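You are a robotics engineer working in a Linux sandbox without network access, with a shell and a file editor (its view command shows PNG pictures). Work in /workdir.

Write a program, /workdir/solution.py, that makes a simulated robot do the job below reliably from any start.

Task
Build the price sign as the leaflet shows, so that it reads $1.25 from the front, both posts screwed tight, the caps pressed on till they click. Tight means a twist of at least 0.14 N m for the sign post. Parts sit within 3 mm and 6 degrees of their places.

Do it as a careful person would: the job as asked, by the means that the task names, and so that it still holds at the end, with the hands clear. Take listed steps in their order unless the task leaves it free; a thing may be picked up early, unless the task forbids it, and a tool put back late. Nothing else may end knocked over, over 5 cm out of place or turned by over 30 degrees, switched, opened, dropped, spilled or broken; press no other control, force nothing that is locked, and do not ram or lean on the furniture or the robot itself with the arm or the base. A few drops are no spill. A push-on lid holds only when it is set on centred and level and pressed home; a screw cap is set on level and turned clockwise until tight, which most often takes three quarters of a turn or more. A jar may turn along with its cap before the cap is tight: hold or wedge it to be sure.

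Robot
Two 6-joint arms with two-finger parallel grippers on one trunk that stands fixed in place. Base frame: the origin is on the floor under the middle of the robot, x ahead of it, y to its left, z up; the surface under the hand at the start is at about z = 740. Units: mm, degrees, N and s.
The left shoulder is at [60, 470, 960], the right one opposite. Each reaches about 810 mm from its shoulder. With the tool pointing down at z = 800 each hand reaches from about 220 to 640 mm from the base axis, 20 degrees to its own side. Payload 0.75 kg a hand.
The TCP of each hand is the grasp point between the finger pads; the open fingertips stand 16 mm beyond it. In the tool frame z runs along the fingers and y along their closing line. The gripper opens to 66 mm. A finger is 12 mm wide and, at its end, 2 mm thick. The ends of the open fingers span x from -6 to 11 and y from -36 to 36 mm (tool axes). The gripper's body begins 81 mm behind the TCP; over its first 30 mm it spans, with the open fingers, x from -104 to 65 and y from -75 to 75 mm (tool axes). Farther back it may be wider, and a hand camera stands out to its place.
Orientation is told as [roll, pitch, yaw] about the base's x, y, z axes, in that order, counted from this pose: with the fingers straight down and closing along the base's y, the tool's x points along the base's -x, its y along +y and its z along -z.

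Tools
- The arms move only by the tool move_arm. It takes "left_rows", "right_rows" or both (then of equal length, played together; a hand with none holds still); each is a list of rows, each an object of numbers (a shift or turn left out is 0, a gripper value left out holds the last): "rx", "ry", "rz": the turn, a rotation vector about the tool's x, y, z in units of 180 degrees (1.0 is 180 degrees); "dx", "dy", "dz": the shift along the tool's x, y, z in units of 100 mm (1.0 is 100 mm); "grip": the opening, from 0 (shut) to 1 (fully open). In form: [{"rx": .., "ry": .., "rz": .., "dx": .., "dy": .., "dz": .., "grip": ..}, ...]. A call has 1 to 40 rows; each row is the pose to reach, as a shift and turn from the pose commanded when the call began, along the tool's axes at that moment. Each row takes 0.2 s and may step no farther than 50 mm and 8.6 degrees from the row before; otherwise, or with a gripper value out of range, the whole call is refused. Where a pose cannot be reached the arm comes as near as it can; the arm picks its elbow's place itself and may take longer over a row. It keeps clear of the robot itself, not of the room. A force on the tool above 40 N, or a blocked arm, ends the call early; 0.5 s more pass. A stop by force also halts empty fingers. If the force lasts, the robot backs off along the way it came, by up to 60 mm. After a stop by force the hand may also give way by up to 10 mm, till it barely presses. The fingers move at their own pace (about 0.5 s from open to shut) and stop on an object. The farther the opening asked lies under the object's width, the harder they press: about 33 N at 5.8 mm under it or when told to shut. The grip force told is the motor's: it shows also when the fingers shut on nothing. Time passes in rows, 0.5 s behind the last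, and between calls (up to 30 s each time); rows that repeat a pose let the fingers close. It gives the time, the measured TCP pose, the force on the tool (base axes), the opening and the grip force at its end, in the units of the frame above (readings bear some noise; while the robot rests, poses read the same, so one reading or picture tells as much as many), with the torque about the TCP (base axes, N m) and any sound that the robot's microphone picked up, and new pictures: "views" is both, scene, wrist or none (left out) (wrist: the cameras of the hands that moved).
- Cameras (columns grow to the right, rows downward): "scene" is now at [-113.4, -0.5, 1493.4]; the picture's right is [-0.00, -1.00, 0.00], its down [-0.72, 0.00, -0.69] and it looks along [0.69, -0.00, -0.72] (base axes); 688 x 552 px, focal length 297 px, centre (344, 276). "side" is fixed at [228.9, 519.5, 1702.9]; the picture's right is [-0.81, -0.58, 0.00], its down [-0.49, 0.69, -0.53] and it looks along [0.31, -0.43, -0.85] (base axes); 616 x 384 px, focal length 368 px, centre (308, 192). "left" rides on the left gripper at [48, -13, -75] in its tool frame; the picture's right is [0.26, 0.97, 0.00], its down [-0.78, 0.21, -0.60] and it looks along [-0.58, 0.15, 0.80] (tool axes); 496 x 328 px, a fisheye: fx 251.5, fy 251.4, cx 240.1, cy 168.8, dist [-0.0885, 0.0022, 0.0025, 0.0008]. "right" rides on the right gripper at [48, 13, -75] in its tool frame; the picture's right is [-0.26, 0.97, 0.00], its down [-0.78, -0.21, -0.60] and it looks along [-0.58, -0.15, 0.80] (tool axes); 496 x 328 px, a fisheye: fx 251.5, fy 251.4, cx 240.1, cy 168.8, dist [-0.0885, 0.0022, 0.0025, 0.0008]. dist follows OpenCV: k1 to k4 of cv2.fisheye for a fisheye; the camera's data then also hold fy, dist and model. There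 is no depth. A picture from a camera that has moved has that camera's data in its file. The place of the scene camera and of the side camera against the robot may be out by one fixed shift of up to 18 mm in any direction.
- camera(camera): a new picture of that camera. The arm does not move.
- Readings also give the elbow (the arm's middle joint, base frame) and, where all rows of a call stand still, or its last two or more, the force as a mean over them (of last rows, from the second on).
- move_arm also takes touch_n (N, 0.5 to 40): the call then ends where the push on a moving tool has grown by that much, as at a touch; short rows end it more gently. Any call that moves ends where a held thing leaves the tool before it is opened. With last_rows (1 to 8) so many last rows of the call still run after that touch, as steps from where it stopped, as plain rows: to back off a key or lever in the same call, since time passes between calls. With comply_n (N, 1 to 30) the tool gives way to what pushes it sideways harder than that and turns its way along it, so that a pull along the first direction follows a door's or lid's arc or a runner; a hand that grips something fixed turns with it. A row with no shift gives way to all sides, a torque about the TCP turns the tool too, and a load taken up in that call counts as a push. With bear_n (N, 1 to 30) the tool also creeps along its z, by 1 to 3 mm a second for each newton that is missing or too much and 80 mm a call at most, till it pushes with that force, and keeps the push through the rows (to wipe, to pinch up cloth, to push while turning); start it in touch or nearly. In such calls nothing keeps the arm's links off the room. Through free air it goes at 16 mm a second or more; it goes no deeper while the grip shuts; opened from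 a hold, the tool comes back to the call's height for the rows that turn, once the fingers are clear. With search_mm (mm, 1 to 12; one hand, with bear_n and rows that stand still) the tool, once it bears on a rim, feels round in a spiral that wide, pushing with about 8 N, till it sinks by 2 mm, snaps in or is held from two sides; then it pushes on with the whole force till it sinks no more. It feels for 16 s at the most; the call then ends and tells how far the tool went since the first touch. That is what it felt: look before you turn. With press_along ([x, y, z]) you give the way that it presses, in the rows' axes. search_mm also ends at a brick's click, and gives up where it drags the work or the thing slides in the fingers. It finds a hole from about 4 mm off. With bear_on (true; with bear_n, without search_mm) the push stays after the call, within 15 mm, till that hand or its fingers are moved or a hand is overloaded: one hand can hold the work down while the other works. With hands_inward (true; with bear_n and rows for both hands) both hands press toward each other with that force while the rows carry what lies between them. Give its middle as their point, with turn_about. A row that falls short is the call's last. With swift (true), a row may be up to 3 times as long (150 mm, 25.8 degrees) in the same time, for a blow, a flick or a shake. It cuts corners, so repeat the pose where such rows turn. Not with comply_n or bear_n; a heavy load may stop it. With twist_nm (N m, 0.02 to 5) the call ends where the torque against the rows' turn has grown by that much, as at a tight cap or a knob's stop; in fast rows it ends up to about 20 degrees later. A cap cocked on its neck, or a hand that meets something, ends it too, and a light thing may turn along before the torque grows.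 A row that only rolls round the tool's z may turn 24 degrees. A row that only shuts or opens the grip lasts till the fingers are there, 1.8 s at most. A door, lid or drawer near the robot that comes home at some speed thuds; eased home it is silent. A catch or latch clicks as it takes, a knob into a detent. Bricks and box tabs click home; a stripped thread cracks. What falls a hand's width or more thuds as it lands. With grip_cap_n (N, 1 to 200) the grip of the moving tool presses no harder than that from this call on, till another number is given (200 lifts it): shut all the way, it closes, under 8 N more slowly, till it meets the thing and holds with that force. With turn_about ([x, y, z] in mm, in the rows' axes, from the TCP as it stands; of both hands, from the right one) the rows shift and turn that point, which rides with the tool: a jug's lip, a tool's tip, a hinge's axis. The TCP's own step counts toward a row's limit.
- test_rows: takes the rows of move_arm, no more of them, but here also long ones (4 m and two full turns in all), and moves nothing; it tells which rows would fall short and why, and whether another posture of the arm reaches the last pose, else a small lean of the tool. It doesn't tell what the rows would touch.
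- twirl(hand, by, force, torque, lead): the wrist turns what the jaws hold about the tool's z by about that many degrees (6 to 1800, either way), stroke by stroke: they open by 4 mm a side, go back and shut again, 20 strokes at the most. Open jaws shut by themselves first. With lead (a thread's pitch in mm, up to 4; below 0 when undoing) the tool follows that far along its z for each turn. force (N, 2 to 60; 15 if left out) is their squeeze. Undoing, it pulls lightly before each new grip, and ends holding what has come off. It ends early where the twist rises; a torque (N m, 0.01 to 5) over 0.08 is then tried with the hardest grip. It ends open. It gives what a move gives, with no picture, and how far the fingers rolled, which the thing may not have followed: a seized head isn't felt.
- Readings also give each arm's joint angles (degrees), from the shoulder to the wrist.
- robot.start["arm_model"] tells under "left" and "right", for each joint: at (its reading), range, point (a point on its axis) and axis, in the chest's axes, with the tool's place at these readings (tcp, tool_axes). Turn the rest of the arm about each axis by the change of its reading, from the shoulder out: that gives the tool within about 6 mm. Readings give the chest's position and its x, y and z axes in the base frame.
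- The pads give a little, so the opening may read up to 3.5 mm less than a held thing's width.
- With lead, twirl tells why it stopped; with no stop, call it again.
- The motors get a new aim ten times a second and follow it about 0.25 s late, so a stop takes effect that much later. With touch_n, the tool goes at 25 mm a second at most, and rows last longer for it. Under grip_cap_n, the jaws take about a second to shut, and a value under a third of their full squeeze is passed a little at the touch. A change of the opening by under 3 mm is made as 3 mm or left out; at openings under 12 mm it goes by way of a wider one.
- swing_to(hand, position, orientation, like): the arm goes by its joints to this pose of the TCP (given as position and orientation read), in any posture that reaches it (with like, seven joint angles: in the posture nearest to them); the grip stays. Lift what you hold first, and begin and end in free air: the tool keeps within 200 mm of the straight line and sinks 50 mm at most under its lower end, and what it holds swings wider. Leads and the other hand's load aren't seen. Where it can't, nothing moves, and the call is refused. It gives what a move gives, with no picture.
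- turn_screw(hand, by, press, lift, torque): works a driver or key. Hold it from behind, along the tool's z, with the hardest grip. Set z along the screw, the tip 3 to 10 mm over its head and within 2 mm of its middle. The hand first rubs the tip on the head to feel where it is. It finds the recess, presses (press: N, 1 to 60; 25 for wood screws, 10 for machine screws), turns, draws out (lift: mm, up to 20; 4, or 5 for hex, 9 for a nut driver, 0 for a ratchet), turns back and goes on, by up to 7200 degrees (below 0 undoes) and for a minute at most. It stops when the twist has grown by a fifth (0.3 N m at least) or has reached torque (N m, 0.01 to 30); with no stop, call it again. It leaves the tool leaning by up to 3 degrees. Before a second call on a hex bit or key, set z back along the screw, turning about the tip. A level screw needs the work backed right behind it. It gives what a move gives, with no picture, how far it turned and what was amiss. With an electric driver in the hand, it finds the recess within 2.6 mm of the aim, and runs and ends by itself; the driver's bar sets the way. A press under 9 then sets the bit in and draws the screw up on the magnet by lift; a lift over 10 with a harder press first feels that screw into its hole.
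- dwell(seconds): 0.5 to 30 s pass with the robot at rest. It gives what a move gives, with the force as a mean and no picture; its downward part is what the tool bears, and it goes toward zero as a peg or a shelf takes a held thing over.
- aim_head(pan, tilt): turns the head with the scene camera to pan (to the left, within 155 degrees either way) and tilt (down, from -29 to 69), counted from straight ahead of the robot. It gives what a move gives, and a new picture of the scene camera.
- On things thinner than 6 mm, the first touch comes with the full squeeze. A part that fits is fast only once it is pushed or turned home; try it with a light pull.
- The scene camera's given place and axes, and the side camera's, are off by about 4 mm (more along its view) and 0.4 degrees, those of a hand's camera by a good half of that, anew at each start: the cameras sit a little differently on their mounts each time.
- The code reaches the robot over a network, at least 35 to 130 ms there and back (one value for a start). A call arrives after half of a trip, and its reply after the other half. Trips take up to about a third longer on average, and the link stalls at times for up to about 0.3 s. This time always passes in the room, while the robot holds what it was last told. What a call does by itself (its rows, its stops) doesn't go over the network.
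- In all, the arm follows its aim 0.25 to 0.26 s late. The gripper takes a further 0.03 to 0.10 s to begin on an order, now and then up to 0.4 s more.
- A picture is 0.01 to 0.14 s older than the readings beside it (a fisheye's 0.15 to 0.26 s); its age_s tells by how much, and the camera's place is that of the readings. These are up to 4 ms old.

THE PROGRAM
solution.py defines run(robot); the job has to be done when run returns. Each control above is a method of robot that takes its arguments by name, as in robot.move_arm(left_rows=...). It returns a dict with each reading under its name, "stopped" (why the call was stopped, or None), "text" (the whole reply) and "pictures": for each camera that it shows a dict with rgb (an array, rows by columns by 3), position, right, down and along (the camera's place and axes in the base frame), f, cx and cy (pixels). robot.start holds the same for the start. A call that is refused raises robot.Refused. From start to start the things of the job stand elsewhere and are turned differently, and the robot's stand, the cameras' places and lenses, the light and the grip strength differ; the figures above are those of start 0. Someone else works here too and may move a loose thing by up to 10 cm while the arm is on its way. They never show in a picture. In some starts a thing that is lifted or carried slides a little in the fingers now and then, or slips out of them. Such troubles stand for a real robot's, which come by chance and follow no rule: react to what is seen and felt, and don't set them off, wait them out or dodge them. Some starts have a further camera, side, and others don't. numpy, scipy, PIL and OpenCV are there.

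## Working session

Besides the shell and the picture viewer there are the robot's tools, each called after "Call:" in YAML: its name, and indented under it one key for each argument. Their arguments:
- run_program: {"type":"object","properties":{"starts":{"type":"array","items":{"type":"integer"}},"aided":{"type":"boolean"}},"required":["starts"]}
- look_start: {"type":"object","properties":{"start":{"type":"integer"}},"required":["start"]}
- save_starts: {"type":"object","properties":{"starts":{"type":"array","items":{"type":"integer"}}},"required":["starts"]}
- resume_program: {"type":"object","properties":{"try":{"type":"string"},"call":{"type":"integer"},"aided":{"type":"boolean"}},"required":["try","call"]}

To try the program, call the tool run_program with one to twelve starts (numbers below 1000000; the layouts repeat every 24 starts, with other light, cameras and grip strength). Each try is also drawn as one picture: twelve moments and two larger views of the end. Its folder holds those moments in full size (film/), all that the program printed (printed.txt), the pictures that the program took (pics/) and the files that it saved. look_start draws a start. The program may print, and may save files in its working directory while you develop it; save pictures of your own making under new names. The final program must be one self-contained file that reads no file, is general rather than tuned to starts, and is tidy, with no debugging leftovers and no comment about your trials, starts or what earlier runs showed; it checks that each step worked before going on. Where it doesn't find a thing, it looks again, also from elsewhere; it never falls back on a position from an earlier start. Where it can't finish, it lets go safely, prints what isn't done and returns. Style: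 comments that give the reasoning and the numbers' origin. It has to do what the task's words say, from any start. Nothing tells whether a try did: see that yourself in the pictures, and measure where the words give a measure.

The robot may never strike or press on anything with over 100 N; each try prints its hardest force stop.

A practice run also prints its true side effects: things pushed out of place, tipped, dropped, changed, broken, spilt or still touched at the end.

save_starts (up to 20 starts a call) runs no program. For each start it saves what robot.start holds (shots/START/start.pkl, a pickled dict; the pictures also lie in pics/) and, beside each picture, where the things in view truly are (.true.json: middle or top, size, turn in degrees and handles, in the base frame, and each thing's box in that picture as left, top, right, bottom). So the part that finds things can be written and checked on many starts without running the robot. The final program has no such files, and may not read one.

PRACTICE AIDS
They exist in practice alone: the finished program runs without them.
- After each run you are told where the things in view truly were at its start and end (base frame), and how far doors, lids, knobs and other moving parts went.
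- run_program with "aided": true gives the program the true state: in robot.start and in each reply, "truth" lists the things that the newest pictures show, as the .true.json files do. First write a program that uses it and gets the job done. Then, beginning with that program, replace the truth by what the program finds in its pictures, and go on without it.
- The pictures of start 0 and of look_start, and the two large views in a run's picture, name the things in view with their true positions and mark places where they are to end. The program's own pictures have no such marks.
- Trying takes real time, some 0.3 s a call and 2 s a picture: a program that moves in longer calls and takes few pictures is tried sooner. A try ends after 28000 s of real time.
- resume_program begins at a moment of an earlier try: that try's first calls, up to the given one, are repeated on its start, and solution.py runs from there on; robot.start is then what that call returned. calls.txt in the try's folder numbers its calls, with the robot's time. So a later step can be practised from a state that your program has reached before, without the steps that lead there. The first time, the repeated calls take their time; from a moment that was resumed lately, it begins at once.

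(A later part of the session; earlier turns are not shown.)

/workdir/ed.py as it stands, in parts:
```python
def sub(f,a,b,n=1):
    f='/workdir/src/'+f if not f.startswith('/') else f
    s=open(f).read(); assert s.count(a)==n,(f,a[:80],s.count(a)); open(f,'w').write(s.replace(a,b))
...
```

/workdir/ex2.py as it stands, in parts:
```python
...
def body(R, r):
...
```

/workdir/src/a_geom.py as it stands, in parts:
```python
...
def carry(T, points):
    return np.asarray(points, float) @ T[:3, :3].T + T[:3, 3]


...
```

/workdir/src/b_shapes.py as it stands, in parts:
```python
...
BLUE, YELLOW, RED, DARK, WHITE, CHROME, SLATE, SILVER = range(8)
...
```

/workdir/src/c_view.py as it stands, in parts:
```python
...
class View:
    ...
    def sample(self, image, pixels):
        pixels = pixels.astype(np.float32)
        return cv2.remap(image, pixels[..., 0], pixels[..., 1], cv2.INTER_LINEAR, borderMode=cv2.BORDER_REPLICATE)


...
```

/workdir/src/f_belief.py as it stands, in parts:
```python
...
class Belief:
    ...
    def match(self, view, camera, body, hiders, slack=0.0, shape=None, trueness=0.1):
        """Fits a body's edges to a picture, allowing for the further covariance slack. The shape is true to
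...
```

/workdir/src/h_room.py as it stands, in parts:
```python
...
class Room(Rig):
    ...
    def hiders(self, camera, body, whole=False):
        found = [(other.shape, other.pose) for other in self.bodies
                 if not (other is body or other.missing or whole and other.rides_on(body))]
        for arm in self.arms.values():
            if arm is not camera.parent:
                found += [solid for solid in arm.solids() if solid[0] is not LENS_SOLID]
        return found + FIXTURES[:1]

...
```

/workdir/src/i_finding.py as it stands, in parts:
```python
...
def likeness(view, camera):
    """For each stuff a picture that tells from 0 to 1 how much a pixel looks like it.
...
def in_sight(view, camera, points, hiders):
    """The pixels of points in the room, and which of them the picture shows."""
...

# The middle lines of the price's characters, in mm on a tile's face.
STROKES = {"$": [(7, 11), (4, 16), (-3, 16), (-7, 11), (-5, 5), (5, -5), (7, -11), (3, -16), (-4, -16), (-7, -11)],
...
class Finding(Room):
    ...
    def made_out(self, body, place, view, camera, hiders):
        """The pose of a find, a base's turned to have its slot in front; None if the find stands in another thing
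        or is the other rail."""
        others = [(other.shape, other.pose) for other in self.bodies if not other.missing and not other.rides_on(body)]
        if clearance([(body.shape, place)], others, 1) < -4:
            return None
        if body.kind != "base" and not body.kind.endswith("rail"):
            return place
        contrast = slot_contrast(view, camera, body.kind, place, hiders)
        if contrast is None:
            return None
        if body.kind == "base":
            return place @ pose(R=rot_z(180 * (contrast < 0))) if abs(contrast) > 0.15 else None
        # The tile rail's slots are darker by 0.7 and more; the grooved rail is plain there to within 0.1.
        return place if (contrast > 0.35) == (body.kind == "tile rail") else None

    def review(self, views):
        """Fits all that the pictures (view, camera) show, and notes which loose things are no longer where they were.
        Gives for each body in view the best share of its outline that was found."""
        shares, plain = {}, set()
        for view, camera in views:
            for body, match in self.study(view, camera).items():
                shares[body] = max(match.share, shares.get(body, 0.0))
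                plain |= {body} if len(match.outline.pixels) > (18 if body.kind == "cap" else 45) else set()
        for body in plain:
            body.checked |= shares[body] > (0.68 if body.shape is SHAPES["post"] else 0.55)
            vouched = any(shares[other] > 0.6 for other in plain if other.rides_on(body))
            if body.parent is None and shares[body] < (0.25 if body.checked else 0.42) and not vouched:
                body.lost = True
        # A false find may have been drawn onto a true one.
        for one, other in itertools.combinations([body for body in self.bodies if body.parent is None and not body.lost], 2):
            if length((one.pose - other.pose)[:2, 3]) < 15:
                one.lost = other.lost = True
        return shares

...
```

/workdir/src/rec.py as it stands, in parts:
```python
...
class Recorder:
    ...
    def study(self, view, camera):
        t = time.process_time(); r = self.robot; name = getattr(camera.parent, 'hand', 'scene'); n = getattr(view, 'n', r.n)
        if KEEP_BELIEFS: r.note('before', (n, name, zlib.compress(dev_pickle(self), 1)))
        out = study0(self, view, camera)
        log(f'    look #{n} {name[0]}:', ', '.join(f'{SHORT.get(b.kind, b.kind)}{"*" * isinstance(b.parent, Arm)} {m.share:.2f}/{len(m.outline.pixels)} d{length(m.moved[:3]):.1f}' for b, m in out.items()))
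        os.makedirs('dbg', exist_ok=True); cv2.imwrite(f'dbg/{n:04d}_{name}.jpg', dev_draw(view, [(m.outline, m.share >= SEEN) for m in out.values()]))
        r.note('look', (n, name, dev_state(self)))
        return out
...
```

```bash
cd /workdir; cat t112.py; cat ed.py; cat mk.py; cat src/rec.py; ls shots | head -40; ls shots/0 shots/0/* | head -30; ls runs/*/log.pk | wc -l
```

```text
from jb import *
def load(blob):
    class U(pickle.Unpickler):
        def persistent_load(self,k): return globals()[k[1]] if k[0]=='g' else SHAPES[k[1]] if k[0]=='s' else None if k[0]=='r' else []
    return U(io.BytesIO(zlib.decompress(blob))).load()
def fit(J,v,cam,b,slack,**k):
    m=J.belief.match(v,cam,b,J.hiders(cam,b,'shape' in k),slack,**k)
    return m, b.pose@nudge(m.moved) if m else None
if __name__=='__main__':
  for d,(miss,ls) in pickle.load(open('/tmp/head.pk','rb')).items():
    s=d.replace('start','')+' '+' '.join(miss.split()[:3])
    for n,h,blob,p in ls:
        J=load(blob); a=J.arms[h]; v=View(pic(p)); mask_fingers(v,a.camera.place,a.opening)
        card,rail=J.all('header card')[0],J.all('grooved rail')[0]; seat=J.header_seat()
        own=a.held is card
        mc,pc=fit(J,v,a.camera,card,np.diag(sigmas((1,1.5,1),0.6)**2))
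        mr,pr=fit(J,v,a.camera,rail,np.diag(sigmas((1,1.5,1),0.3)**2))
        s+=' | '+('own' if own else 'obs')
        for m in (mc,mr): s+=' %.2f/%d d(%.1f %.1f %.1f) sd%.2f'%(m.share,len(m.outline.pixels),*( (m.moved[:3]*( (1,1,1) if m is mc or abs(yaw_of(rail.place))<90 else (-1,-1,1)))),np.sqrt(m.after[1,1])) if m else ' none'
        if mc and mr: s+=' => y %.1f z %.1f'%tuple(gap(pr@seat.place,pc)[1:3])
    print(s)
def sub(f,a,b,n=1):
    f='/workdir/src/'+f if not f.startswith('/') else f
    s=open(f).read(); assert s.count(a)==n,(f,a[:80],s.count(a)); open(f,'w').write(s.replace(a,b))
def cut(f,a,b,new):
    "replaces from the start of a up to (not including) b"
    f='/workdir/src/'+f; s=open(f).read(); assert s.count(a)==1,(f,a,s.count(a)); i=s.index(a); j=s.index(b,i+1) if b else len(s); open(f,'w').write(s[:i]+new+s[j:])
# mk.py 'dev_main args' [checkpoint.pkl]: development solution.py ;  mk.py final
import sys, base64, zlib
from dev import source
s = source()
if sys.argv[1] != 'final':
    s += open('/workdir/src/rec.py').read()
    if len(sys.argv) > 2:
        s += "RESUME = (%d, zlib.decompress(base64.b64decode(%r)))\n" % (int(sys.argv[2].split('/')[-1][:4]), base64.b64encode(zlib.compress(open(sys.argv[2], 'rb').read())))
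    s += open(sys.argv[1]).read() if sys.argv[1].endswith('.py') else 'run = dev_main(%s)\n' % sys.argv[1]
open('/workdir/solution.py', 'w').write(s); compile(s, 'solution.py', 'exec'); print(len(s))
# ---- development only ----
import pickle, zlib, time, traceback, os, base64, sys, io
np.set_printoptions(precision=2, suppress=True, linewidth=220)
LOG = open('log.txt', 'w')
def log(*a):
    print(*a, file=LOG); LOG.flush()
class TimeUp(Exception): pass
class Recorder:
    def __init__(s, robot, n=0, limit=1e9):
        s._r = robot; s.start = robot.start; s.Refused = robot.Refused; s.n = n; s.clock = 0; s.truth = {}; s.limit = limit
        s.file = open('log.pk', 'wb'); s.keep('start', {}, robot.start)
    def keep(s, name, kw, r):
        r = dict(r)
        if r.get('pictures'): r['pictures'] = {k: dict(p, rgb=cv2.imencode('.png', np.asarray(p['rgb']), [cv2.IMWRITE_PNG_COMPRESSION, 1])[1]) for k, p in r['pictures'].items()}
        pickle.dump((name, kw, r, s.n), s.file); s.file.flush()
    def note(s, tag, data): pickle.dump(('note', tag, data, s.n), s.file)
    def __getattr__(s, name):
        f = getattr(s._r, name)
        def g(**kw):
            if s.clock > s.limit: raise TimeUp()
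            s.n += 1
            try: r = f(**kw)
            except s.Refused as e: log(f'  #{s.n} REFUSED {name}', str(e)[:300]); s.n -= REFUSED_NOT_COUNTED; raise
            s.keep(name, kw, r); s.clock = r.get('clock', s.clock)
            if name == 'camera':
                for t in r.get('truth') or []: s.truth[t['name'], round(t['centre'][0] / 8), round(t['centre'][1] / 8)] = (s.n, t)
            opts = {k: v for k, v in kw.items() if not k.endswith('_rows') and k not in ('like', 'position', 'orientation', 'seconds', 'camera')}
            known = ('clock', 'left_', 'right_', 'chest', 'head pan', 'truth', 'left joints allow', 'right joints allow', 'taken', 'stops so far')
            extra = ' / '.join(l for l in r['text'].split('\n') if not l.startswith(known))[:500]
            if r.get('stopped') or extra or (opts and name not in ('swing_to', 'aim_head')):
                h = kw.get('hand', 'left' if 'left_rows' in kw else 'right')
                log(f'  #{s.n} t={s.clock} {name} {h} {opts} -> p{r.get(h + "_position")} F{r.get(h + "_contact_force")} T{r.get(h + "_torque")} w{r.get(h + "_grip_width")} |', extra)
            return r
        return g
REFUSED_NOT_COUNTED = 0
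def dev_draw(view, outlines, scale=2, gamma=0.7):
    im = (255 * (view.rgb[..., ::-1] / 255) ** gamma).astype(np.uint8)
    im = cv2.resize(im, None, fx=scale, fy=scale, interpolation=cv2.INTER_CUBIC)
    for o, good in outlines:
        if not len(o.pixels): continue
        ok = (o.weights * (np.abs(o.offsets) < 1.0)).max(1) > 0.15
        for p, g in zip(o.pixels, ok):
            cv2.circle(im, tuple(np.round(((p + .5) * scale - .5) * 16).astype(int)), 11, ((0, 255, 0) if g else (255, 0, 255)) if good else (255, 255, 0), -1, cv2.LINE_AA, 4)
    return im[::-1, ::-1] if view.dist is not None else im
def dev_state(job):
    return dict(arms={h: (a.q.copy(), a.opening, a.pose.copy(), a.camera.pose.copy()) for h, a in job.arms.items()},
                bodies=[(b.kind, b.pose.copy(), b.lost, getattr(b.parent, 'hand', None) or (job.bodies.index(b.parent) if b.parent else None)) for b in job.bodies])
SHORT = {'tile rail': 'Trail', 'grooved rail': 'Grail', 'point tile': 'pt', 'header card': 'head', 'foot card': 'foot'}
def dev_pickle(job):
    ids = {id(v): ('g', k) for k, v in globals().items() if isinstance(v, type) and v.__module__ == Body.__module__}
    ids.update({id(v): ('s', k) for k, v in SHAPES.items()}); ids[id(job.robot)] = ('r', 0); ids[id(job.views)] = ('v', 0)
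    class P(pickle.Pickler):
        def persistent_id(self, o): return ids.get(id(o))
    reply = job.reply; job.reply = {k: v for k, v in reply.items() if k != 'pictures'}
    f = io.BytesIO(); P(f).dump(job); job.reply = reply
    return f.getvalue()
def dev_dump(job, tag):
    os.makedirs('ck', exist_ok=True); r = job.robot
    open(f'ck/{r.n:04d}_{"".join(c if c.isalnum() else "_" for c in tag)}.pkl', 'wb').write(dev_pickle(job))
def dev_load(robot, blob):
    class U(pickle.Unpickler):
        def persistent_load(self, k): return globals()[k[1]] if k[0] == 'g' else SHAPES[k[1]] if k[0] == 's' else robot if k[0] == 'r' else []
    return U(io.BytesIO(blob)).load()
def trace(cls, name, before=None, after=None):
    f = getattr(cls, name)
    def say(mark, self, g, *a, **k):
        try: log(f' {mark}{name} #{self.robot.n} t={self.robot.clock}', g(self, *a, **k))
        except Exception as e: log('trace failed', name, repr(e))
    def g(self, *a, **k):
        if before: say('>', self, before, *a, **k)
        out = f(self, *a, **k)
        if after: say('<', self, after, out, *a, **k)
        return out
    setattr(cls, name, g)
def truth_of(R, part, far=30):
    c = carry(part.pose, (part.shape.low + part.shape.high) / 2); key = part.kind.split()[-1]
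    ts = [(n, t) for n, t in R.robot.truth.values() if length(np.array(t['centre']) - c) < far and t['name'].endswith(key)]
    if not ts: return f'est {c.round(1)}'
    n, t = max(ts, key=lambda x: (x[0], -length(np.array(x[1]['centre']) - c)))
    return f"est {c.round(1)} true@{n} {t['centre']} yaw {t['yaw']} tilt {t['tilt']}"
def f2(v): return '[' + ' '.join('%.2f' % x for x in np.ravel(v)) + ']'
def dev_patch():
    study0, picture0, enter0 = Room.study, Room.picture, Fitting.enter
    def study(self, view, camera):
        t = time.process_time(); r = self.robot; name = getattr(camera.parent, 'hand', 'scene'); n = getattr(view, 'n', r.n)
        if KEEP_BELIEFS: r.note('before', (n, name, zlib.compress(dev_pickle(self), 1)))
        out = study0(self, view, camera)
        log(f'    look #{n} {name[0]}:', ', '.join(f'{SHORT.get(b.kind, b.kind)}{"*" * isinstance(b.parent, Arm)} {m.share:.2f}/{len(m.outline.pixels)} d{length(m.moved[:3]):.1f}' for b, m in out.items()))
        os.makedirs('dbg', exist_ok=True); cv2.imwrite(f'dbg/{n:04d}_{name}.jpg', dev_draw(view, [(m.outline, m.share >= SEEN) for m in out.values()]))
        r.note('look', (n, name, dev_state(self)))
        return out
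    def picture(self, arm):
        v = picture0(self, arm); v.n = self.robot.n; return v
    def enter(self, arm, seat, rim, depth, *a, **k):
        SEAT[:] = [seat]; log(f' >enter #{self.robot.n} t={self.robot.clock}', arm.hand, arm.held.kind, rim, depth)
        try: return enter0(self, arm, seat, rim, depth, *a, **k)
        finally: SEAT.clear()
    Room.study, Room.picture, Fitting.enter = study, picture, enter
    def wrap_it(f, name):
        def g(self, a, *x, **k):
            out = f(self, a, *x, **k)
            if SEAT and a.held: log(f'     {"nudge" if k.get("push") is not None else "slide" if name == "follow" else name} #{self.robot.n}', f2(SEAT[0].miss(a.held)), 'sd', f2(np.sqrt(np.diag(self.belief.doubt(a.held, SEAT[0].parent)))[:3]) if name == 'check_hold' else '', 'F', self.reply[a.hand + '_contact_force'], 'w', a.opening)
            return out
        return g
    for name, cls in (('follow', Rig), ('check_hold', Handling)): setattr(cls, name, wrap_it(getattr(cls, name), name))
    trace(Siting, 'pull', lambda R, b, st, sp: (int(sp[0, 0]), st[0], st[-1], len(st)), lambda R, o, b, st, sp: (o, state_of(b.pose)))
    trace(Finding, 'search', None, lambda R, o, b, v, c: (b.kind, o, truth_of(R, b) if o else ''))
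    trace(Finding, 'peer', lambda R, p, *a: p)
    trace(Finding, 'read_tiles', None, lambda R, o, r: {k: (t.place[0, 3].round(), t.place[1, 3].round()) for k, t in o.items()})
    trace(Handling, 'take', lambda R, a, p, g: (a.hand, p.kind, g.point, g.yaw, g.pitch, truth_of(R, p)), lambda R, o, a, p, g: (a.opening, f2(gap(pose(), p.place @ g.place))))
    trace(Handling, 'set_down', lambda R, a, g, p: (a.hand, a.held.kind, state_of(p)))
    trace(Handling, 'clasp', None, lambda R, o, a, g, w: (w, a.opening, R.reply[a.hand + '_grasp_force']))
    trace(Building, 'roll', None, lambda R, o, a, to, **k: (round(to), a.q[5].round(1), o, a.pose[:3, 3], a.opening))
    trace(Building, 'foot_grip', None, lambda R, o, p, t: (o[0].hand, o[1].yaw, o[1].pitch, truth_of(R, p), dict((k.kind, round(v)) for k, v in R.turned.items() if k is p)))
    trace(Fitting, 'watch', None, lambda R, o, w, t, p: (R.other(w).pose[:3, 3] - p, R.other(w).pose[:3, 2]))
    trace(Fitting, 'is_home', None, lambda R, o, p, s: (p.kind, o, f2(s.miss(p)), truth_of(R, p)))
    trace(Fitting, 'press', lambda R, a, f: (a.hand, f, a.pose[:3, 3], R.reply[a.hand + '_contact_force']), lambda R, o, a, f: (o, a.pose[:3, 3]))
    trace(Fitting, 'press_on', lambda R, p, x, f: (p.kind, x, f))
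    trace(Rig, 'relax', lambda R, a: (a.hand, a.q, 'F', R.reply[a.hand + '_contact_force'], 'T', R.reply[a.hand + '_torque'], 'w', a.opening))
    trace(Rig, 'anchor', lambda R, a: (a.hand, a.q), lambda R, o, a: a.q)
    trace(Job, 'get_clear', lambda R: [(b.kind, b.pose[:3, 3].round()) for b in R.bodies if b.lost])
SEAT, KEEP_BELIEFS, RESUME = [], True, None
def dev_main(limit=1400, tries=3, skip=(), last=None):
    def run(robot):
        global TRIES, print
        TRIES = tries; dev_patch(); r = Recorder(robot, RESUME[0] if RESUME else 0, limit); report = []; say = print
        def print(*a, file=None):
            if file: return say(*a, file=file)
            e = sys.exc_info()[1]; where = ' '.join(f.name for f in traceback.extract_tb(e.__traceback__)[1:] if f.name != 'g') if e else ''
            log(f'!! #{r.n} t={r.clock}', *a, '@', where); report.append(' '.join(map(str, a))[:90])
        try:
            R = dev_load(r, RESUME[1]) if RESUME else Job(r)
            for i, (name, step) in enumerate(R.steps()):
                if i < getattr(R, 'dev_step', 0) or any(s in name for s in skip): continue
                R.dev_step = i; dev_dump(R, name); log(f'== {name} #{r.n} t={r.clock} cpu={time.process_time():.0f}')
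                if not R.attempt(name, step):
                    report.append('FAILED ' + name); log('FAILED', name)
                    if i < 4 or any(a.held for a in R.arms.values()): break
                if last and last in name: break
            log(f'== finish #{r.n} t={r.clock}'); R.finish()
            for b in R.bodies: log('   end', b.kind, f2(gap(R.base.pose, b.pose)), truth_of(R, b))
        except Exception as e: log(traceback.format_exc()); report.append('EXC ' + repr(e)[:100])
        say(f't={r.clock}', '; '.join(report))
    return run
0
1
10
11
12
13
14
15
16
17
18
19
2
20
21
22
23
3
4
5
6
7
8
9
shots/0/start.pkl

shots/0:
pics
start.pkl

shots/0/pics:
000_left.json
000_left.png
000_left.true.json
000_right.json
000_right.png
000_right.true.json
000_scene.json
000_scene.png
000_scene.true.json
000_side.json
000_side.png
000_side.true.json
21
```

```bash
cd /workdir; cat src/c_view.py | sed -n 1,200p; cat /tmp/ex.py 2>/dev/null; grep -l "shots/" *.py
```

```text
# ---------------------------------------------------------------------------
# Pictures, and fitting shapes to the edges in them.
# ---------------------------------------------------------------------------

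GAMMA = 2.2


def ramp(value, low, high):
    return np.clip((value - low) / (high - low), 0.0, 1.0)


def traits(rgb):
    """For each stuff a number that is high on it; ratios, so that the light's strength drops out."""
    r, g, b = rgb[..., 0], rgb[..., 1], rgb[..., 2]
    blue = (b - r) / (b + r + 20)
    dark = -np.log((r + g + b) / 3 + 12)
    red = (r - np.maximum(g, b) - 0.7 * np.maximum(g - b, 0)) / (r + g + 20)  # near 0 on the table's wood
    return np.stack([blue, (np.minimum(r, g) - b) / (g + b + 20), red, dark, np.log(np.minimum(r, b) + 12),
                     0 * r, blue + 0.3 * dark, blue], -1)


class View:
    """One picture with its lens."""

    def __init__(self, picture):
        self.rgb = np.asarray(picture["rgb"], np.float32)
        self.height, self.width = self.rgb.shape[:2]
        # The lens blurs light, not pixel values, so edges lie true only with the gamma taken out.
        self.light = cv2.GaussianBlur(self.rgb ** GAMMA, (0, 0), 0.6)
        self.f = np.array([picture["f"], picture.get("fy", picture["f"])])
        self.dist = picture.get("dist")
        self.centre = np.array([picture["cx"], picture["cy"]]) - (0.5 if self.dist is None else 0.0)
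        u, _, v = np.linalg.svd(np.array([picture["right"], picture["down"], picture["along"]], float).T)
        self.given = pose(picture["position"], u @ v)
        self.likeness = None
        self.usable = np.zeros((self.height, self.width), bool)
        self.usable[3:-3, 3:-3] = True
        if self.dist is not None:
            rows, columns = np.mgrid[:self.height, :self.width]
            self.usable &= np.hypot(columns - self.centre[0], rows - self.centre[1]) < 245  # the image circle

    def _bent(self, angle):
        return angle * np.polyval(np.r_[self.dist[::-1], 1.0], angle * angle)

    def project(self, P):
        if self.dist is None:
            return P[..., :2] / np.maximum(P[..., 2:], 1e-3) * self.f + self.centre
        radius = np.maximum(length(P[..., :2]), 1e-9)
        angle = np.minimum(np.arctan2(radius, P[..., 2]), 1.5)
        return P[..., :2] * (self._bent(angle) / radius)[..., None] * self.f + self.centre

    def rays(self, pixels):
        d = (np.asarray(pixels, float) - self.centre) / self.f
        if self.dist is None:
            return unit(np.concatenate([d, np.ones_like(d[..., :1])], -1))
        angles = np.linspace(0, 1.5, 600)
        angle = np.interp(length(d), self._bent(angles), angles)[..., None]
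        return np.concatenate([unit(d) * np.sin(angle), np.cos(angle)], -1)

    def sees(self, pixels):
        u, v = np.round(pixels).astype(int).T
        inside = (u >= 0) & (u < self.width) & (v >= 0) & (v < self.height)
        return inside & self.usable[np.clip(v, 0, self.height - 1), np.clip(u, 0, self.width - 1)]

    def sample(self, image, pixels):
        pixels = pixels.astype(np.float32)
        return cv2.remap(image, pixels[..., 0], pixels[..., 1], cv2.INTER_LINEAR, borderMode=cv2.BORDER_REPLICATE)


class Outline:
    """The edge samples of one shape as a view should show them, and the edges found across each."""

    def __init__(self, view, shape, place, hiders=(), spacing=3.0):
        """place and the hiders' places are poses in the camera's frame."""
        self.view = view
        found = shape.seen_from(inverse(place)[:3, 3])
        P = carry(place, found[:, :3])
        pixels = view.project(P)
        keep = (P[:, 2] > 5) & view.sees(pixels)
        for other, where in ((shape, place), *hiders):
            back = inverse(where)
            keep[keep] = ~other.hides(back[:3, 3], carry(back, P[keep]), -0.25 if other is shape else 0.4)
        along = view.project(P + found[:, 3:6] @ place[:3, :3].T * 0.1) - pixels
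        keep &= length(along) * 10 * length(P) / view.f[0] > 0.2  # an edge seen end-on has no direction
        # One sample to a cell, as close neighbours tell the same.
        index = np.flatnonzero(keep)
        index = index[np.argsort(found[index, 10], kind="stable")]
        cells = np.floor(pixels[index] / spacing).astype(int)
        index = index[np.unique(cells[:, 0] * 4096 + cells[:, 1], return_index=True)[1]]
        found, P, self.pixels, along = found[index], P[index], pixels[index], unit(along[index])
        normal = np.c_[along[:, 1], -along[:, 0]]
        outward = view.project(P + found[:, 6:9] @ place[:3, :3].T * 0.1) - self.pixels
        self.normal = normal * np.where(np.sum(normal * outward, 1) < 0, -1, 1)[:, None]
        self.points, self.stuff, self.kind = found[:, :3], found[:, 9].astype(int), found[:, 10].astype(int)
        # Pixels along the normal for each mm and degree that the shape moves in its own axes.
        slope = np.stack([np.sum((view.project(P + axis * 0.1) - self.pixels) * self.normal, 1) * 10
                          for axis in place[:3, :3].T], 1)
        self.slope = np.c_[slope, np.radians(np.cross(self.points, slope))]

    def search(self, reach):
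        """For each sample the four likeliest edges within reach pixels: offsets and weights."""
        n, view = len(self.pixels), self.view
        self.offsets, self.weights = np.zeros((n, 4)), np.zeros((n, 4))
        if not n:
            return self
        steps = np.arange(-reach - 3.5, reach + 3.6, 0.5)
        line = self.pixels[:, None] + steps[None, :, None] * self.normal[:, None]
        side = (self.normal[:, ::-1] * (1, -1))[:, None]
        light = sum(view.sample(view.light, line + k * side) for k in (-1.2, 0, 1.2)) / 3
        # A fallen post shades off into its own shadow, so only its hue has an edge.
        light = np.where(self.stuff[:, None, None] == SILVER, 255 ** GAMMA * unit(light), light)

        def at(values, by):
            """The values so many pixels outward of each place that is tried for the edge."""
            return values[:, 6 + round(2 * by):len(steps) - 6 + round(2 * by)]

        before, middle, after = (length(at(light, by + 0.5) - at(light, by - 0.5)) for by in (-0.5, 0, 0.5))
        colour = light ** (1 / GAMMA)
        contrast = length(at(colour, 0.5) - at(colour, -0.5)) / np.sqrt(3)
        curve = np.minimum(before - 2 * middle + after, -1e-6)
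        offsets = steps[6:-6] + np.clip((before - after) / (4 * curve), -0.25, 0.25)
        weights = ramp(contrast / np.sqrt((at(colour, -1.5) + at(colour, 1.5)).mean(2) / 2 + 25), 0.12, 0.7)
        weights *= (middle >= before) & (middle > after) & view.sees(at(line, 0).reshape(-1, 2)).reshape(n, -1)
        # A bright background washes the colour out of a rim, so the stuff may show only farther in.
        trait = traits(colour)
        weights *= np.maximum(self._agreement(at(trait, -1.5), at(trait, 1.5)),
                              self._agreement(at(trait, -3), at(trait, 1.5)) * 0.6 * (self.kind == 0)[:, None])
        best = np.argsort(-weights, axis=1)[:, :4]
        self.offsets, self.weights = np.take_along_axis(offsets, best, 1), np.take_along_axis(weights, best, 1)
        return self

    def found(self):
        """The share of the samples that lie on an edge. Creases, which the light may hide, count less;
        a long thing that fits but for its ends lies elsewhere."""
        counts = np.where(self.kind == 0, 1.0, 0.2)
        hit = ramp((self.weights * (np.abs(self.offsets) < 1.0)).max(1), 0.05, 0.25)
        share, ends = hit @ counts / max(counts.sum(), 1.0), counts * (unit(self.slope[:, :3])[:, 0] ** 2 > 0.4)
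        return float(min(share, hit @ ends / ends.sum() + 0.25) if ends.sum() > 8 else share)

    def _agreement(self, inside, outside):
        """How well the traits on both sides of an edge suit the sample's stuff and kind."""
        stuff, kind = self.stuff[:, None], self.kind[:, None]
        own_in, own_out = (np.take_along_axis(t, stuff[..., None], 2)[..., 0] for t in (inside, outside))
        # Per stuff: the trait's value from which it is that stuff, and its drop at a clear outline.
        start = np.array([0.0, 0.25, 0.06, -5.0, 4.0, -9.0, -1.75, -0.25])[stuff]
        width = np.array([0.12, 0.15, 0.08, 0.35, 0.4, 1.0, 0.12, 0.12])[stuff]
        drop = np.array([0.12, 0.15, 0.1, 0.25, 0.2, 1.0, 0.1, 0.07])[stuff]
        is_in, is_out = ramp(own_in, start, start + width), ramp(own_out, start, start + width)
        outline = np.where(stuff == CHROME, 0.7, is_in * (0.15 + 0.85 * ramp(own_in - own_out, 0.2 * drop, drop)))
        crease = 0.5 * is_in * is_out
        hole = is_in * ramp(outside[..., DARK] - inside[..., DARK], 0.05, 0.25)
        return np.choose(kind, [outline, crease, hole])


CLUTTER = 0.08  # the weight of "no edge of mine is here"
EDGE_NOISE = 0.9  # pixels; about twice an edge's scatter, as neighbouring samples err alike


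def edge_likelihood(offsets, weights, moved, sigma):
    return weights * np.exp(-0.5 * ((offsets - moved[..., None]) / sigma) ** 2)


def settle(slope, offsets, weights, mean, spread, start, sigmas, noise):
    """Expectation-maximisation: the step x, drawn from (mean, spread), that puts the samples on edges.
    Gives x, its covariance and a score."""
    x, prior = start, np.linalg.inv(spread)
    for sigma in sigmas:
        like = edge_likelihood(offsets, weights, slope @ x, sigma)
        share = like / (CLUTTER + like.sum(1, keepdims=True)) / max(noise, sigma) ** 2
        firmness = prior + (slope * share.sum(1)[:, None]).T @ slope
        x = np.linalg.solve(firmness, prior @ mean + slope.T @ (share * offsets).sum(1))
    like = edge_likelihood(offsets, weights, slope @ x, sigmas[-1])
    # Neighbouring samples are not independent, so the evidence is counted at a third.
    score = np.log1p(like.sum(1) / CLUTTER).sum() / 3 - 0.5 * (x - mean) @ prior @ (x - mean)
    return x, np.linalg.inv(firmness), score


def best_start(slope, offsets, weights, mean, spread, noise, tries=2500):
    """The best of many random steps from the prior, each of the most promising ones settled first."""
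    rng = np.random.default_rng(0)
    steps = rng.standard_normal((tries, len(spread))) * rng.uniform(0.3, 1.3, (tries, 1))
    root = np.linalg.cholesky(spread)
    steps[0] = np.linalg.solve(root, -mean)
    penalty = 0.5 * np.sum(steps ** 2, 1)
    steps = mean + steps @ root.T
    few = rng.permutation(len(slope))[:160]
    like = edge_likelihood(offsets[few], weights[few], steps @ slope[few].T, 2.5).sum(2)
    scores = np.log1p(like / CLUTTER).sum(1) / 3 - penalty
    results = [settle(slope, offsets, weights, mean, spread, steps[i], (3, 2.5, 2, 1.5, 1.2, 1, 0.8, 0.8), noise)
               for i in {0, *np.argsort(-scores)[:12]}]
    return max(results, key=lambda result: result[2])[0]


_bring0, DROP = Fitting.bring, {}
def bring(self, arm, seat, *a, **k):
    if arm.held.kind == 'post' and 'done' not in DROP:
        rng = DROP.setdefault('rng', np.random.default_rng(int(abs(self.robot.start['left_position'][0]) * 1000 + self.robot.clock * 10)))
        if DROP.setdefault('first', rng.random() < 0.6) or DROP.get('seen') not in (None, arm.held):
            DROP['done'] = True
            q = arm.aim(self.tool_for(arm, seat.pose(seat.entry + 22)))
            path = self.route(arm, q, True) or self.route(arm, q, False)
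            if path:
                n = int(len(path) * rng.choice((0, 0, 0.25, 0.4)))
                if n: self.follow(arm, path[:n], 150)
            for _ in range(20):
                way = rng.uniform(0, 360)
                line = self.line(arm, shifted(arm.pose, 8 * UP) @ pose(R=rot_z(way) @ rot_y(22) @ rot_z(-way)))
                if line: self.follow(arm, line, 80); break
            log('DROP at', arm.held.pose[:3, 3], arm.held.pose[:3, 2])
            self.grip(arm, 40); self.call('dwell', seconds=1.0); self.grip(arm, 0)
        DROP['seen'] = arm.held
    return _bring0(self, arm, seat, *a, **k)
Fitting.bring = bring
run = dev_main(limit=1000, tries=6, last='screwing on the left post')
bundle.py
lay.py
t2.py
t50.py
```

```bash
cd /workdir; cp -r src bak/src033; cat > e201.py <<'EOF'
from ed import sub, cut
sub('i_finding.py', '''# The middle lines of the price's characters''', '''def rail_ends(view, camera, place, hiders):
    """A rail's long edges fit anywhere along it. So for each end: how dark it looks, from 0 to 1, some 20 mm
    inside and some 25 mm outside; nan where that is hidden."""
    view.likeness, shades = view.likeness or likeness(view, camera), []
    for side, x in itertools.product((-1, 1), (104, 150)):
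        points = [(side * x + step, y, 10) for step in (-6, 0, 6) for y in (-4, 4)]
        pixels, seen = in_sight(view, camera, carry(place, points), hiders)
        shades.append(view.sample(view.likeness[DARK], pixels[None])[0][seen].mean() if seen.sum() >= 4 else np.nan)
    return np.reshape(shades, (2, 2)).T


# The middle lines of the price's characters''')
sub('i_finding.py', '''        """The pose of a find, a base's turned to have its slot in front; None if the find stands in another thing
        or is the other rail."""''', '''        """The pose of a find, a base's turned to have its slot in front; None if the find stands in another thing,
        is the other rail, or is a rail that shows no end."""''')
sub('i_finding.py', '''        # The tile rail's slots are darker by 0.7 and more; the grooved rail is plain there to within 0.1.
        return place if (contrast > 0.35) == (body.kind == "tile rail") else None
''', '''        inside, outside = rail_ends(view, camera, place, hiders)
        # The tile rail's slots are darker by 0.7 and more; the grooved rail is plain there to within 0.1.
        return place if (contrast > 0.35) == (body.kind == "tile rail") and np.any(inside - outside > 0.4) else None
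''')
sub('i_finding.py', '''            for body, match in self.study(view, camera).items():
                shares[body] = max(match.share, shares.get(body, 0.0))
''', '''            for body, match in self.study(view, camera).items():
                if body.kind.endswith("rail") and body.parent is None:
                    match.share *= not np.any(rail_ends(view, camera, body.pose, self.hiders(camera, body))[0] < 0.3)
                shares[body] = max(match.share, shares.get(body, 0.0))
''')
EOF
python e201.py; grep -n "class Match" -A14 src/f_belief.py; grep -n "Match" src/*.py; ls runs/032_start144 runs/032_start144/pics | head -20; ls runs/033_start150 runs/033_start150/pics | head -30; ls runs/*/log.pk
```

```text
src/f_belief.py:25:Match = collections.namedtuple("Match", "share outline reach moved prior after slack")
src/f_belief.py:140:        return Match(outline.found() * believable, outline, widest, moved, prior, after, slack)
runs/032_start144:
calls.txt
film.png
printed.txt
solution.py
runs/033_start150:
calls.txt
ck
dbg
film.png
log.txt
printed.txt
solution.py
runs/017_start41/log.pk
runs/019_start0/log.pk
runs/019_start1/log.pk
runs/019_start2/log.pk
runs/019_start3/log.pk
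runs/019_start4/log.pk
runs/019_start5/log.pk
runs/019_start6/log.pk
runs/019_start7/log.pk
runs/023_start113/log.pk
runs/026_start133/log.pk
runs/027_start133/log.pk
runs/028_start202/log.pk
runs/028_start205/log.pk
runs/028_start209/log.pk
runs/031_start212/log.pk
runs/031_start213/log.pk
runs/031_start214/log.pk
runs/031_start219/log.pk
runs/031_start221/log.pk
runs/031_start222/log.pkls: cannot access 'runs/032_start144/pics': No such file or directory
ls: cannot access 'runs/033_start150/pics': No such file or directory
```

```bash
cd /workdir; cat jb.py dev.py; cat src/f_belief.py | sed -n 1,150p
```

```text
# helper: load the Job as it was before the study of picture n
from dev import *; exec(source()); import io
def job_at(run,start,n):
    for name,kw,r,k in stream(f'/workdir/runs/{run:03d}_start{start}'):
        if name=='note' and kw=='before' and r[0]>=n:
            class U(pickle.Unpickler):
                def persistent_load(self,k): return globals()[k[1]] if k[0]=='g' else SHAPES[k[1]] if k[0]=='s' else None if k[0]=='r' else []
            return U(io.BytesIO(zlib.decompress(r[2]))).load()
import pickle, zlib, glob, sys, json, time
import numpy as np
np.set_printoptions(precision=2, suppress=True, linewidth=200)
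def source(upto='zz'):
    return ''.join(open(f).read() for f in sorted(glob.glob('/workdir/src/[a-z]_*.py')) if f.split('/')[-1] < upto)
def loadlog(d):
    return pickle.loads(zlib.decompress(open(d + '/log.pkz', 'rb').read()))
def draw(view, outlines, scale=2, gamma=0.7, crop=None):
    import cv2
    im = (255 * (view.rgb[..., ::-1] / 255) ** gamma).astype(np.uint8)
    im[~view.usable] = (im[~view.usable] * 0.6 + np.array([40, 0, 40])).astype(np.uint8)
    im = cv2.resize(im, None, fx=scale, fy=scale, interpolation=cv2.INTER_CUBIC)
    for o in outlines:
        ok = (o.weights * (np.abs(o.offsets) < 1.0)).max(1) > 0.15 if hasattr(o, 'weights') and len(o.pixels) else np.ones(len(o.pixels), bool)
        for p, g in zip(o.pixels, ok):
            cv2.circle(im, tuple(np.round(((p + .5) * scale - .5) * 16).astype(int)), 12, (0, 255, 0) if g else (255, 0, 255), -1, cv2.LINE_AA, 4)
    if crop is not None:
        x, y, w, h = crop; im = im[int(y * scale):int((y + h) * scale), int(x * scale):int((x + w) * scale)]
    return im
def sheet(ims, cols, out='/workdir/v/a.png'):
    import cv2
    H = max(i.shape[0] for i in ims); W = max(i.shape[1] for i in ims)
    ims = [cv2.copyMakeBorder(i, 0, H - i.shape[0], 0, W - i.shape[1], 0) for i in ims]
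    while len(ims) % cols: ims.append(np.zeros_like(ims[0]))
    cv2.imwrite(out, np.vstack([np.hstack(ims[i:i + cols]) for i in range(0, len(ims), cols)]))
def scatter(x, y, xl=None, yl=None, c=None, title='', W=260, H=300, line=False):
    import cv2
    x, y = np.asarray(x, float), np.asarray(y, float); xl = xl or (x.min(), x.max() + 1e-9); yl = yl or (y.min(), y.max() + 1e-9)
    im = np.full((H, W, 3), 255, np.uint8); P = lambda a, b: (int((a - xl[0]) / (xl[1] - xl[0]) * (W - 1)), int((yl[1] - b) / (yl[1] - yl[0]) * (H - 1)))
    def ticks(l): st = 10 ** np.floor(np.log10((l[1] - l[0]) / 2)); st *= 1 if (l[1] - l[0]) / st < 9 else 2 if (l[1] - l[0]) / st < 15 else 5; return np.arange(np.ceil(l[0] / st), l[1] / st) * st
    for t in ticks(xl): cv2.line(im, P(t, yl[0]), P(t, yl[1]), (225,) * 3 if abs(t) > 1e-9 else (150,) * 3); cv2.putText(im, '%g' % t, (P(t, 0)[0] + 1, H - 3), 0, .33, (0, 0, 0))
    for t in ticks(yl): cv2.line(im, P(xl[0], t), P(xl[1], t), (225,) * 3 if abs(t) > 1e-9 else (150,) * 3); cv2.putText(im, '%g' % t, (2, P(0, t)[1] - 1), 0, .33, (0, 0, 0))
    c = np.zeros(len(x)) if c is None else np.asarray(c, float); c = cv2.applyColorMap((255 * (c - c.min()) / (np.ptp(c) + 1e-9)).astype(np.uint8)[None], cv2.COLORMAP_JET)[0]
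    for a, b, k in zip(x, y, c): cv2.circle(im, P(a, b), 2, tuple(int(v) for v in k), -1)
    if line: cv2.polylines(im, [np.array([P(a, b) for a, b in zip(x, y)])], False, (0, 0, 0))
    cv2.putText(im, title, (30, 12), 0, .4, (0, 0, 0)); cv2.rectangle(im, (0, 0), (W - 1, H - 1), (0, 0, 0)); return im
def stream(d):
    """records (name, kw, reply, n) of a run's log.pk; pictures stay PNG until pic()"""
    with open(d + '/log.pk', 'rb') as f:
        while True:
            try: yield pickle.load(f)
            except (EOFError, pickle.UnpicklingError): return
def pic(p):
    import cv2
    return dict(p, rgb=cv2.imdecode(p['rgb'], 1))
# ---------------------------------------------------------------------------
# The belief: one Kalman filter over the arms' errors, the cameras' mounts and all parts' places.
# Every picture corrects them together, so a held part is known well against its target even
# though the arm itself is millimetres and degrees from where it reads.
# ---------------------------------------------------------------------------

def transfer(T):
    """The matrix that turns a small shift and turn of a frame into that of a frame at T in it."""
    R, arm = T[:3, :3].T, np.radians(np.cross(np.eye(3), T[:3, 3]).T)
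    return np.block([[R, R @ arm], [np.zeros((3, 3)), R]])


def sigmas(shift, angle):
    return np.r_[np.broadcast_to(shift, 3), np.broadcast_to(angle, 3)]


def spread_about(frame, sigma):
    """The covariance, in a body's axes, of shifts and turns of so many mm and degrees about a frame in it."""
    A = transfer(inverse(frame))
    return A @ np.diag(np.square(sigma)) @ A.T


# A fit of a body to a picture: the share of its outline that lies on edges, how many pixels were searched,
# how far it moved for that, and its covariances against the camera.
Match = collections.namedtuple("Match", "share outline reach moved prior after slack")


class Body:
    """A rigid thing whose place counts from its parent: another body, an arm, or the room (None)."""

    def __init__(self, kind, place, parent=None):
        self.kind, self.place, self.parent = kind, place, parent
        self.slots = self.play = None  # play: the mm and degrees by which it can move once it is fitted
        self.lost = self.checked = False

    @property
    def pose(self):
        return self.place if self.parent is None else self.parent.pose @ self.place

    @property
    def shape(self):
        return SHAPES["fallen post" if self.kind == "post" and not upright(self.pose) else self.kind]

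    @property
    def missing(self):
        return self.lost or isinstance(self.parent, Body) and self.parent.missing

    def slope(self, size):
        """How its pose, in its own axes, changes with the filter's state."""
        J = np.zeros((6, size)) if self.parent is None else transfer(self.place) @ self.parent.slope(size)
        J[:, self.slots] += np.eye(6)
        return J

    def correct(self, step):
        self.place = self.place @ nudge(step)

    def rides_on(self, other):
        return self is other or self.parent is other or isinstance(self.parent, Body) and self.parent.rides_on(other)


class Belief:
    def __init__(self):
        self.frames = []
        self.spread = np.zeros((0, 0))

    def add(self, frame, sigma):
        n = len(self.spread)
        frame.slots = slice(n, n + len(sigma))
        self.spread = np.pad(self.spread, (0, len(sigma)))
        self.spread[frame.slots, frame.slots] = np.diag(np.square(sigma))
        self.frames.append(frame)
        return frame

    def slope(self, body, base=None):
        """How the body's pose against base changes with the state."""
        J = body.slope(len(self.spread))
        if base is not None:
            J = J - transfer(inverse(base.pose) @ body.pose) @ base.slope(len(self.spread))
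        return J

    def doubt(self, body, base=None):
        J = self.slope(body, base)
        return J @ self.spread @ J.T

    def correct(self, step):
        for frame in self.frames:
            frame.correct(step[frame.slots])

    def rewrite(self, slots, rows, sigma):
        """The states in slots become rows @ state, with fresh noise."""
        F = np.eye(len(self.spread))
        F[slots] = rows
        self.spread = F @ self.spread @ F.T
        self.spread[slots, slots] += np.diag(np.square(sigma))

    def loosen(self, body, spread):
        self.spread[body.slots, body.slots] += spread

    def attach(self, body, parent, sigma=np.zeros(6)):
        """Hands the body to another parent where it is."""
        rows = self.slope(body, parent)
        body.place, body.parent = body.pose if parent is None else inverse(parent.pose) @ body.pose, parent
        body.play = None
        self.rewrite(body.slots, rows, sigma)

    def put(self, body, parent, place, sigma):
        """Forgets where the body was: it is at place on parent."""
        body.place, body.parent, body.lost, body.play = place, parent, False, None
        self.rewrite(body.slots, 0.0, sigma)

    def pin(self, body, place, play):
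        """The body is fitted to its parent, so it helps to place the cameras and cannot drift off."""
        self.put(body, body.parent, place, play)
        body.play = play

    def match(self, view, camera, body, hiders, slack=0.0, shape=None, trueness=0.1):
        """Fits a body's edges to a picture, allowing for the further covariance slack. The shape is true to
        so many mm, which no number of pictures improves. Gives None if too little of it is in view."""
        shape, back = shape or body.shape, inverse(camera.pose)
        place = start = back @ body.pose
        hiders = [(solid, back @ where) for solid, where in hiders]
        outline = Outline(view, shape, place, hiders)
        fewest = 9 if body.kind == "cap" else 14
        if len(outline.pixels) < fewest:
            return None
        prior = self.doubt(body, camera) + slack + np.diag(sigmas(trueness, 0.8 * trueness) ** 2)
        wander = np.sqrt(np.sum(outline.slope @ prior * outline.slope, 1))
        widest = int(np.clip(3 * np.percentile(wander, 90) + 2, 4, 60))
        for reach in [widest] * (1 + (widest > 16)) + [10] * (widest > 10) + [4, 3]:
            moved = gap(start, place)
            outline = Outline(view, shape, place, hiders).search(reach)
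            if len(outline.pixels) < fewest - 3:
                return None
            data = outline.slope, outline.offsets, outline.weights
            first = best_start(*data, -moved, prior, EDGE_NOISE) if reach > 4 else np.zeros(6)
            step, after, _ = settle(*data, -moved, prior, first, (2, 1.4, 1, 0.8, 0.8), EDGE_NOISE)
            place = place @ nudge(step)
        outline, moved = Outline(view, shape, place, hiders).search(3), gap(start, place)
        believable = moved @ np.linalg.solve(prior, moved) < 7 ** 2
        return Match(outline.found() * believable, outline, widest, moved, prior, after, slack)

    def accept(self, match, camera, body):
        self.loosen(body, match.slack)
        gain = self.spread @ self.slope(body, camera).T @ np.linalg.inv(match.prior)
        self.spread -= gain @ (match.prior - match.after) @ gain.T
        self.spread = (self.spread + self.spread.T) / 2
        self.correct(gain @ match.moved)
```

```bash
cd /workdir; cat > e202.py <<'EOF'
from ed import sub, cut
sub('i_finding.py', '''                if body.kind.endswith("rail") and body.parent is None:
                    match.share *= not np.any(rail_ends(view, camera, body.pose, self.hiders(camera, body))[0] < 0.3)
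                shares[body] = max(match.share, shares.get(body, 0.0))
''', '''                loose_rail = body.kind.endswith("rail") and body.parent is None
                slid = loose_rail and np.any(rail_ends(view, camera, body.pose, self.hiders(camera, body))[0] < 0.3)
                shares[body] = max(0.0 if slid else match.share, shares.get(body, 0.0))
''')
EOF
python e202.py; cat t50.py | head -40; cat shots/0/pics/000_scene.true.json | head -c 1200; sed -n 1,60p mock.py
```

```text
from dev import *; exec(source())
import json
ims=[]
for s in (1,0,2):
    st=pickle.load(open(f'shots/{s}/start.pkl','rb')); tr=json.load(open(glob.glob(f'shots/{s}/pics/*scene.true.json')[0]))
    tr=tr if isinstance(tr,list) else tr.get('things',tr)
    print(s,[(t['name'],t['centre']) for t in tr if 'header' in t['name']])
    p=st['pictures']['scene']; v=View(p); im=np.ascontiguousarray(np.asarray(p['rgb'])[...,::-1]); im=cv2.resize(im,None,fx=2,fy=2)
    for y in (600,650,700,750,800):
        P=v.project(carry(inverse(v.given),[(x,y,740) for x in range(300,1000,40)]))
        for u in P: cv2.circle(im,tuple((u*2+.5).astype(int)),2,(0,0,255) if y==700 else (0,255,0),-1)
    ims.append(im[200:900,:640])
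sheet(ims,3)
{"time_s": 0.0, "things": [{"name": "sign base", "centre": [586.0, 107.0, 755.0], "size": [264.0, 95.0, 30.0], "yaw": -66.0, "tilt": 0, "foot_top_z": [740.0, 770.0], "box": [273, 257, 355, 300]}, {"name": "tile rail", "centre": [343.0, 66.0, 750.0], "size": [248.0, 24.0, 20.0], "yaw": 88.0, "tilt": 0, "foot_top_z": [740.0, 760.0], "box": [279, 332, 366, 345]}, {"name": "five tile", "centre": [588.0, -112.0, 780.0], "size": [36.0, 6.0, 72.0], "yaw": -90.0, "tilt": 0, "foot_top_z": [744.0, 816.0], "box": [373, 262, 385, 276]}, {"name": "dollar tile", "centre": [588.0, -216.0, 780.0], "size": [36.0, 6.0, 72.0], "yaw": -90.0, "tilt": 0, "foot_top_z": [744.0, 816.0], "box": [403, 262, 417, 276]}, {"name": "point tile", "centre": [588.0, -268.0, 780.0], "size": [20.0, 6.0, 72.0], "yaw": -90.0, "tilt": 0, "foot_top_z": [744.0, 816.0], "box": [421, 262, 430, 276]}, {"name": "two tile", "centre": [653.0, -138.0, 812.0], "size": [36.0, 6.0, 72.0], "yaw": -90.0, "tilt": 0, "foot_top_z": [776.0, 848.0], "box": [380, 242, 392, 256]}, {"name": "one tile", "centre": [653.0, -242.0, 812.0], "size": [36.0, 6.0, 72.0], "yaw": -90.0, "tilt": 0, "foot_top_z": [776.0, 848.0], "box": [409, 242, 423, 256# offline kinematic mock: python mock.py 'code using R' layouts...
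from dev import *; exec(source()); from lay import things; import traceback
KINDS = {'sign base': 'base', 'sign post': 'post', 'post cap': 'cap', 'tile rail': 'tile rail', 'grooved rail': 'grooved rail'}
class Mock:
    class Refused(Exception): pass
    def __init__(s):
        s.cmd={h:forward(h,REST[h]+sag(h,REST[h])) for h in HANDS}; s.q={h:REST[h].copy() for h in HANDS}; s.w={h:66. for h in HANDS}; s.clock=0; s.n=0; s.strain={h:0 for h in HANDS}; s.start=s.reply()
    def reply(s):
        r=dict(clock=s.clock,stopped=None,text='',pictures={})
        for h in HANDS:
            T=forward(h,s.q[h]); r[h+'_position']=T[:3,3]; r[h+'_orientation']=Rotation.from_matrix(T[:3,:3]@DOWN).as_euler('xyz',degrees=True); r[h+'_joint angles']=np.insert(s.q[h],2,0); r[h+'_grip_width']=s.w[h]; r[h+'_contact_force']=np.zeros(3); r[h+'_torque']=UP*.3
        return r
    def move_arm(s,**k):
        s.n+=1
        for h in HANDS:
            rows=k.get(h+'_rows')
            if rows:
                assert len(rows)<=40; prev=pose(); s.clock+=.2*len(rows)+.6
                for w in rows:
                    T=nudge(np.array([w[k] for k in("dx","dy","dz","rx","ry","rz")])*sigmas(100.,180.)); g=gap(prev,T); prev=T
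                    assert length(g[:3])<=50 and (length(g[3:])<=8.6 or length(g[:5])<.01 and abs(g[5])<=24),g
                    if 'grip' in w: s.w[h]=w['grip']*66
                s.cmd[h]=s.cmd[h]@T
        return s.reply()
    def dwell(s,seconds): s.n+=1; s.clock+=seconds+.4; return s.reply()
def patch():
    f0=Rig.follow
    def follow(self,arm,path,*a,**k):
        assert all(q is not None for q in path)
        self.robot.q[arm.hand]=np.array(path[-1]); out=f0(self,arm,path,*a,**k)
        if k.get('push') is not None and abs(k['push'][2])>10: self.clicks+=1
        return 'torque' if 'twist_nm' in k else out
    Rig.follow=follow
    def look(self,*arms):
        self.call('dwell',seconds=.5)
        for b in self.all('post'):
            if b.parent is self.base: b.place=b.place.copy(); b.place[2,3]=POST_SEAT
        return {b:1. for b in self.bodies}
    Finding.look=look
    def clasp(self,arm,grip,what): self.grip(arm,grip.width); V and print('   %s takes %s yaw %d pitch %d at %s t=%d'%(arm.hand,what,grip.yaw,grip.pitch,grip.point,self.robot.clock)); LOG.append(what[:2]+what[-1]+':'+arm.hand[0]+str(grip.pitch)+('/%d'%gap(grip.place,grip.approach)[3].round() if 'card' in what else ''))
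    Handling.clasp=clasp
    r0=Building.roll
    def roll(self,arm,to,**k):
        r0(self,arm,to,**k); self.robot.q[arm.hand][5]=to; self.read(self.robot.reply()); return 'torque' if k else None
    Building.roll=roll
V=False; LOG=[]
def world(s,cls,seed=0):
    R=cls(Mock()); rng=np.random.default_rng(seed+s)
    for a in R.arms.values():
        a.command=R.robot.cmd[a.hand]
        if seed: a.errors[:]=rng.normal(size=len(ARM_SIGMAS))*ARM_SIGMAS; a.refresh()
    for t in things(s):
        x,y,_=t['centre']; n=t['name']
        if n in KINDS: R.add(KINDS[n],standing(x,y,t['yaw']),np.zeros(6))
        if n=='five tile':
            rack=R.add('rack',standing(588,y-78,-90),np.zeros(6))
            for (k,p),sign in zip(CONTENTS['rack'],'53$.271'): R.tiles[sign]=R.add(k,pose(p),np.zeros(6),rack)
        if n=='red header card':
            st=R.add('stand',standing(638,y,-90),np.zeros(6)); R.add('header card',pose((0,22,4.5)),np.zeros(6),st); R.add('foot card',pose((0,-22,4.5)),np.zeros(6),st)
    for b in R.bodies: b.checked=True
```

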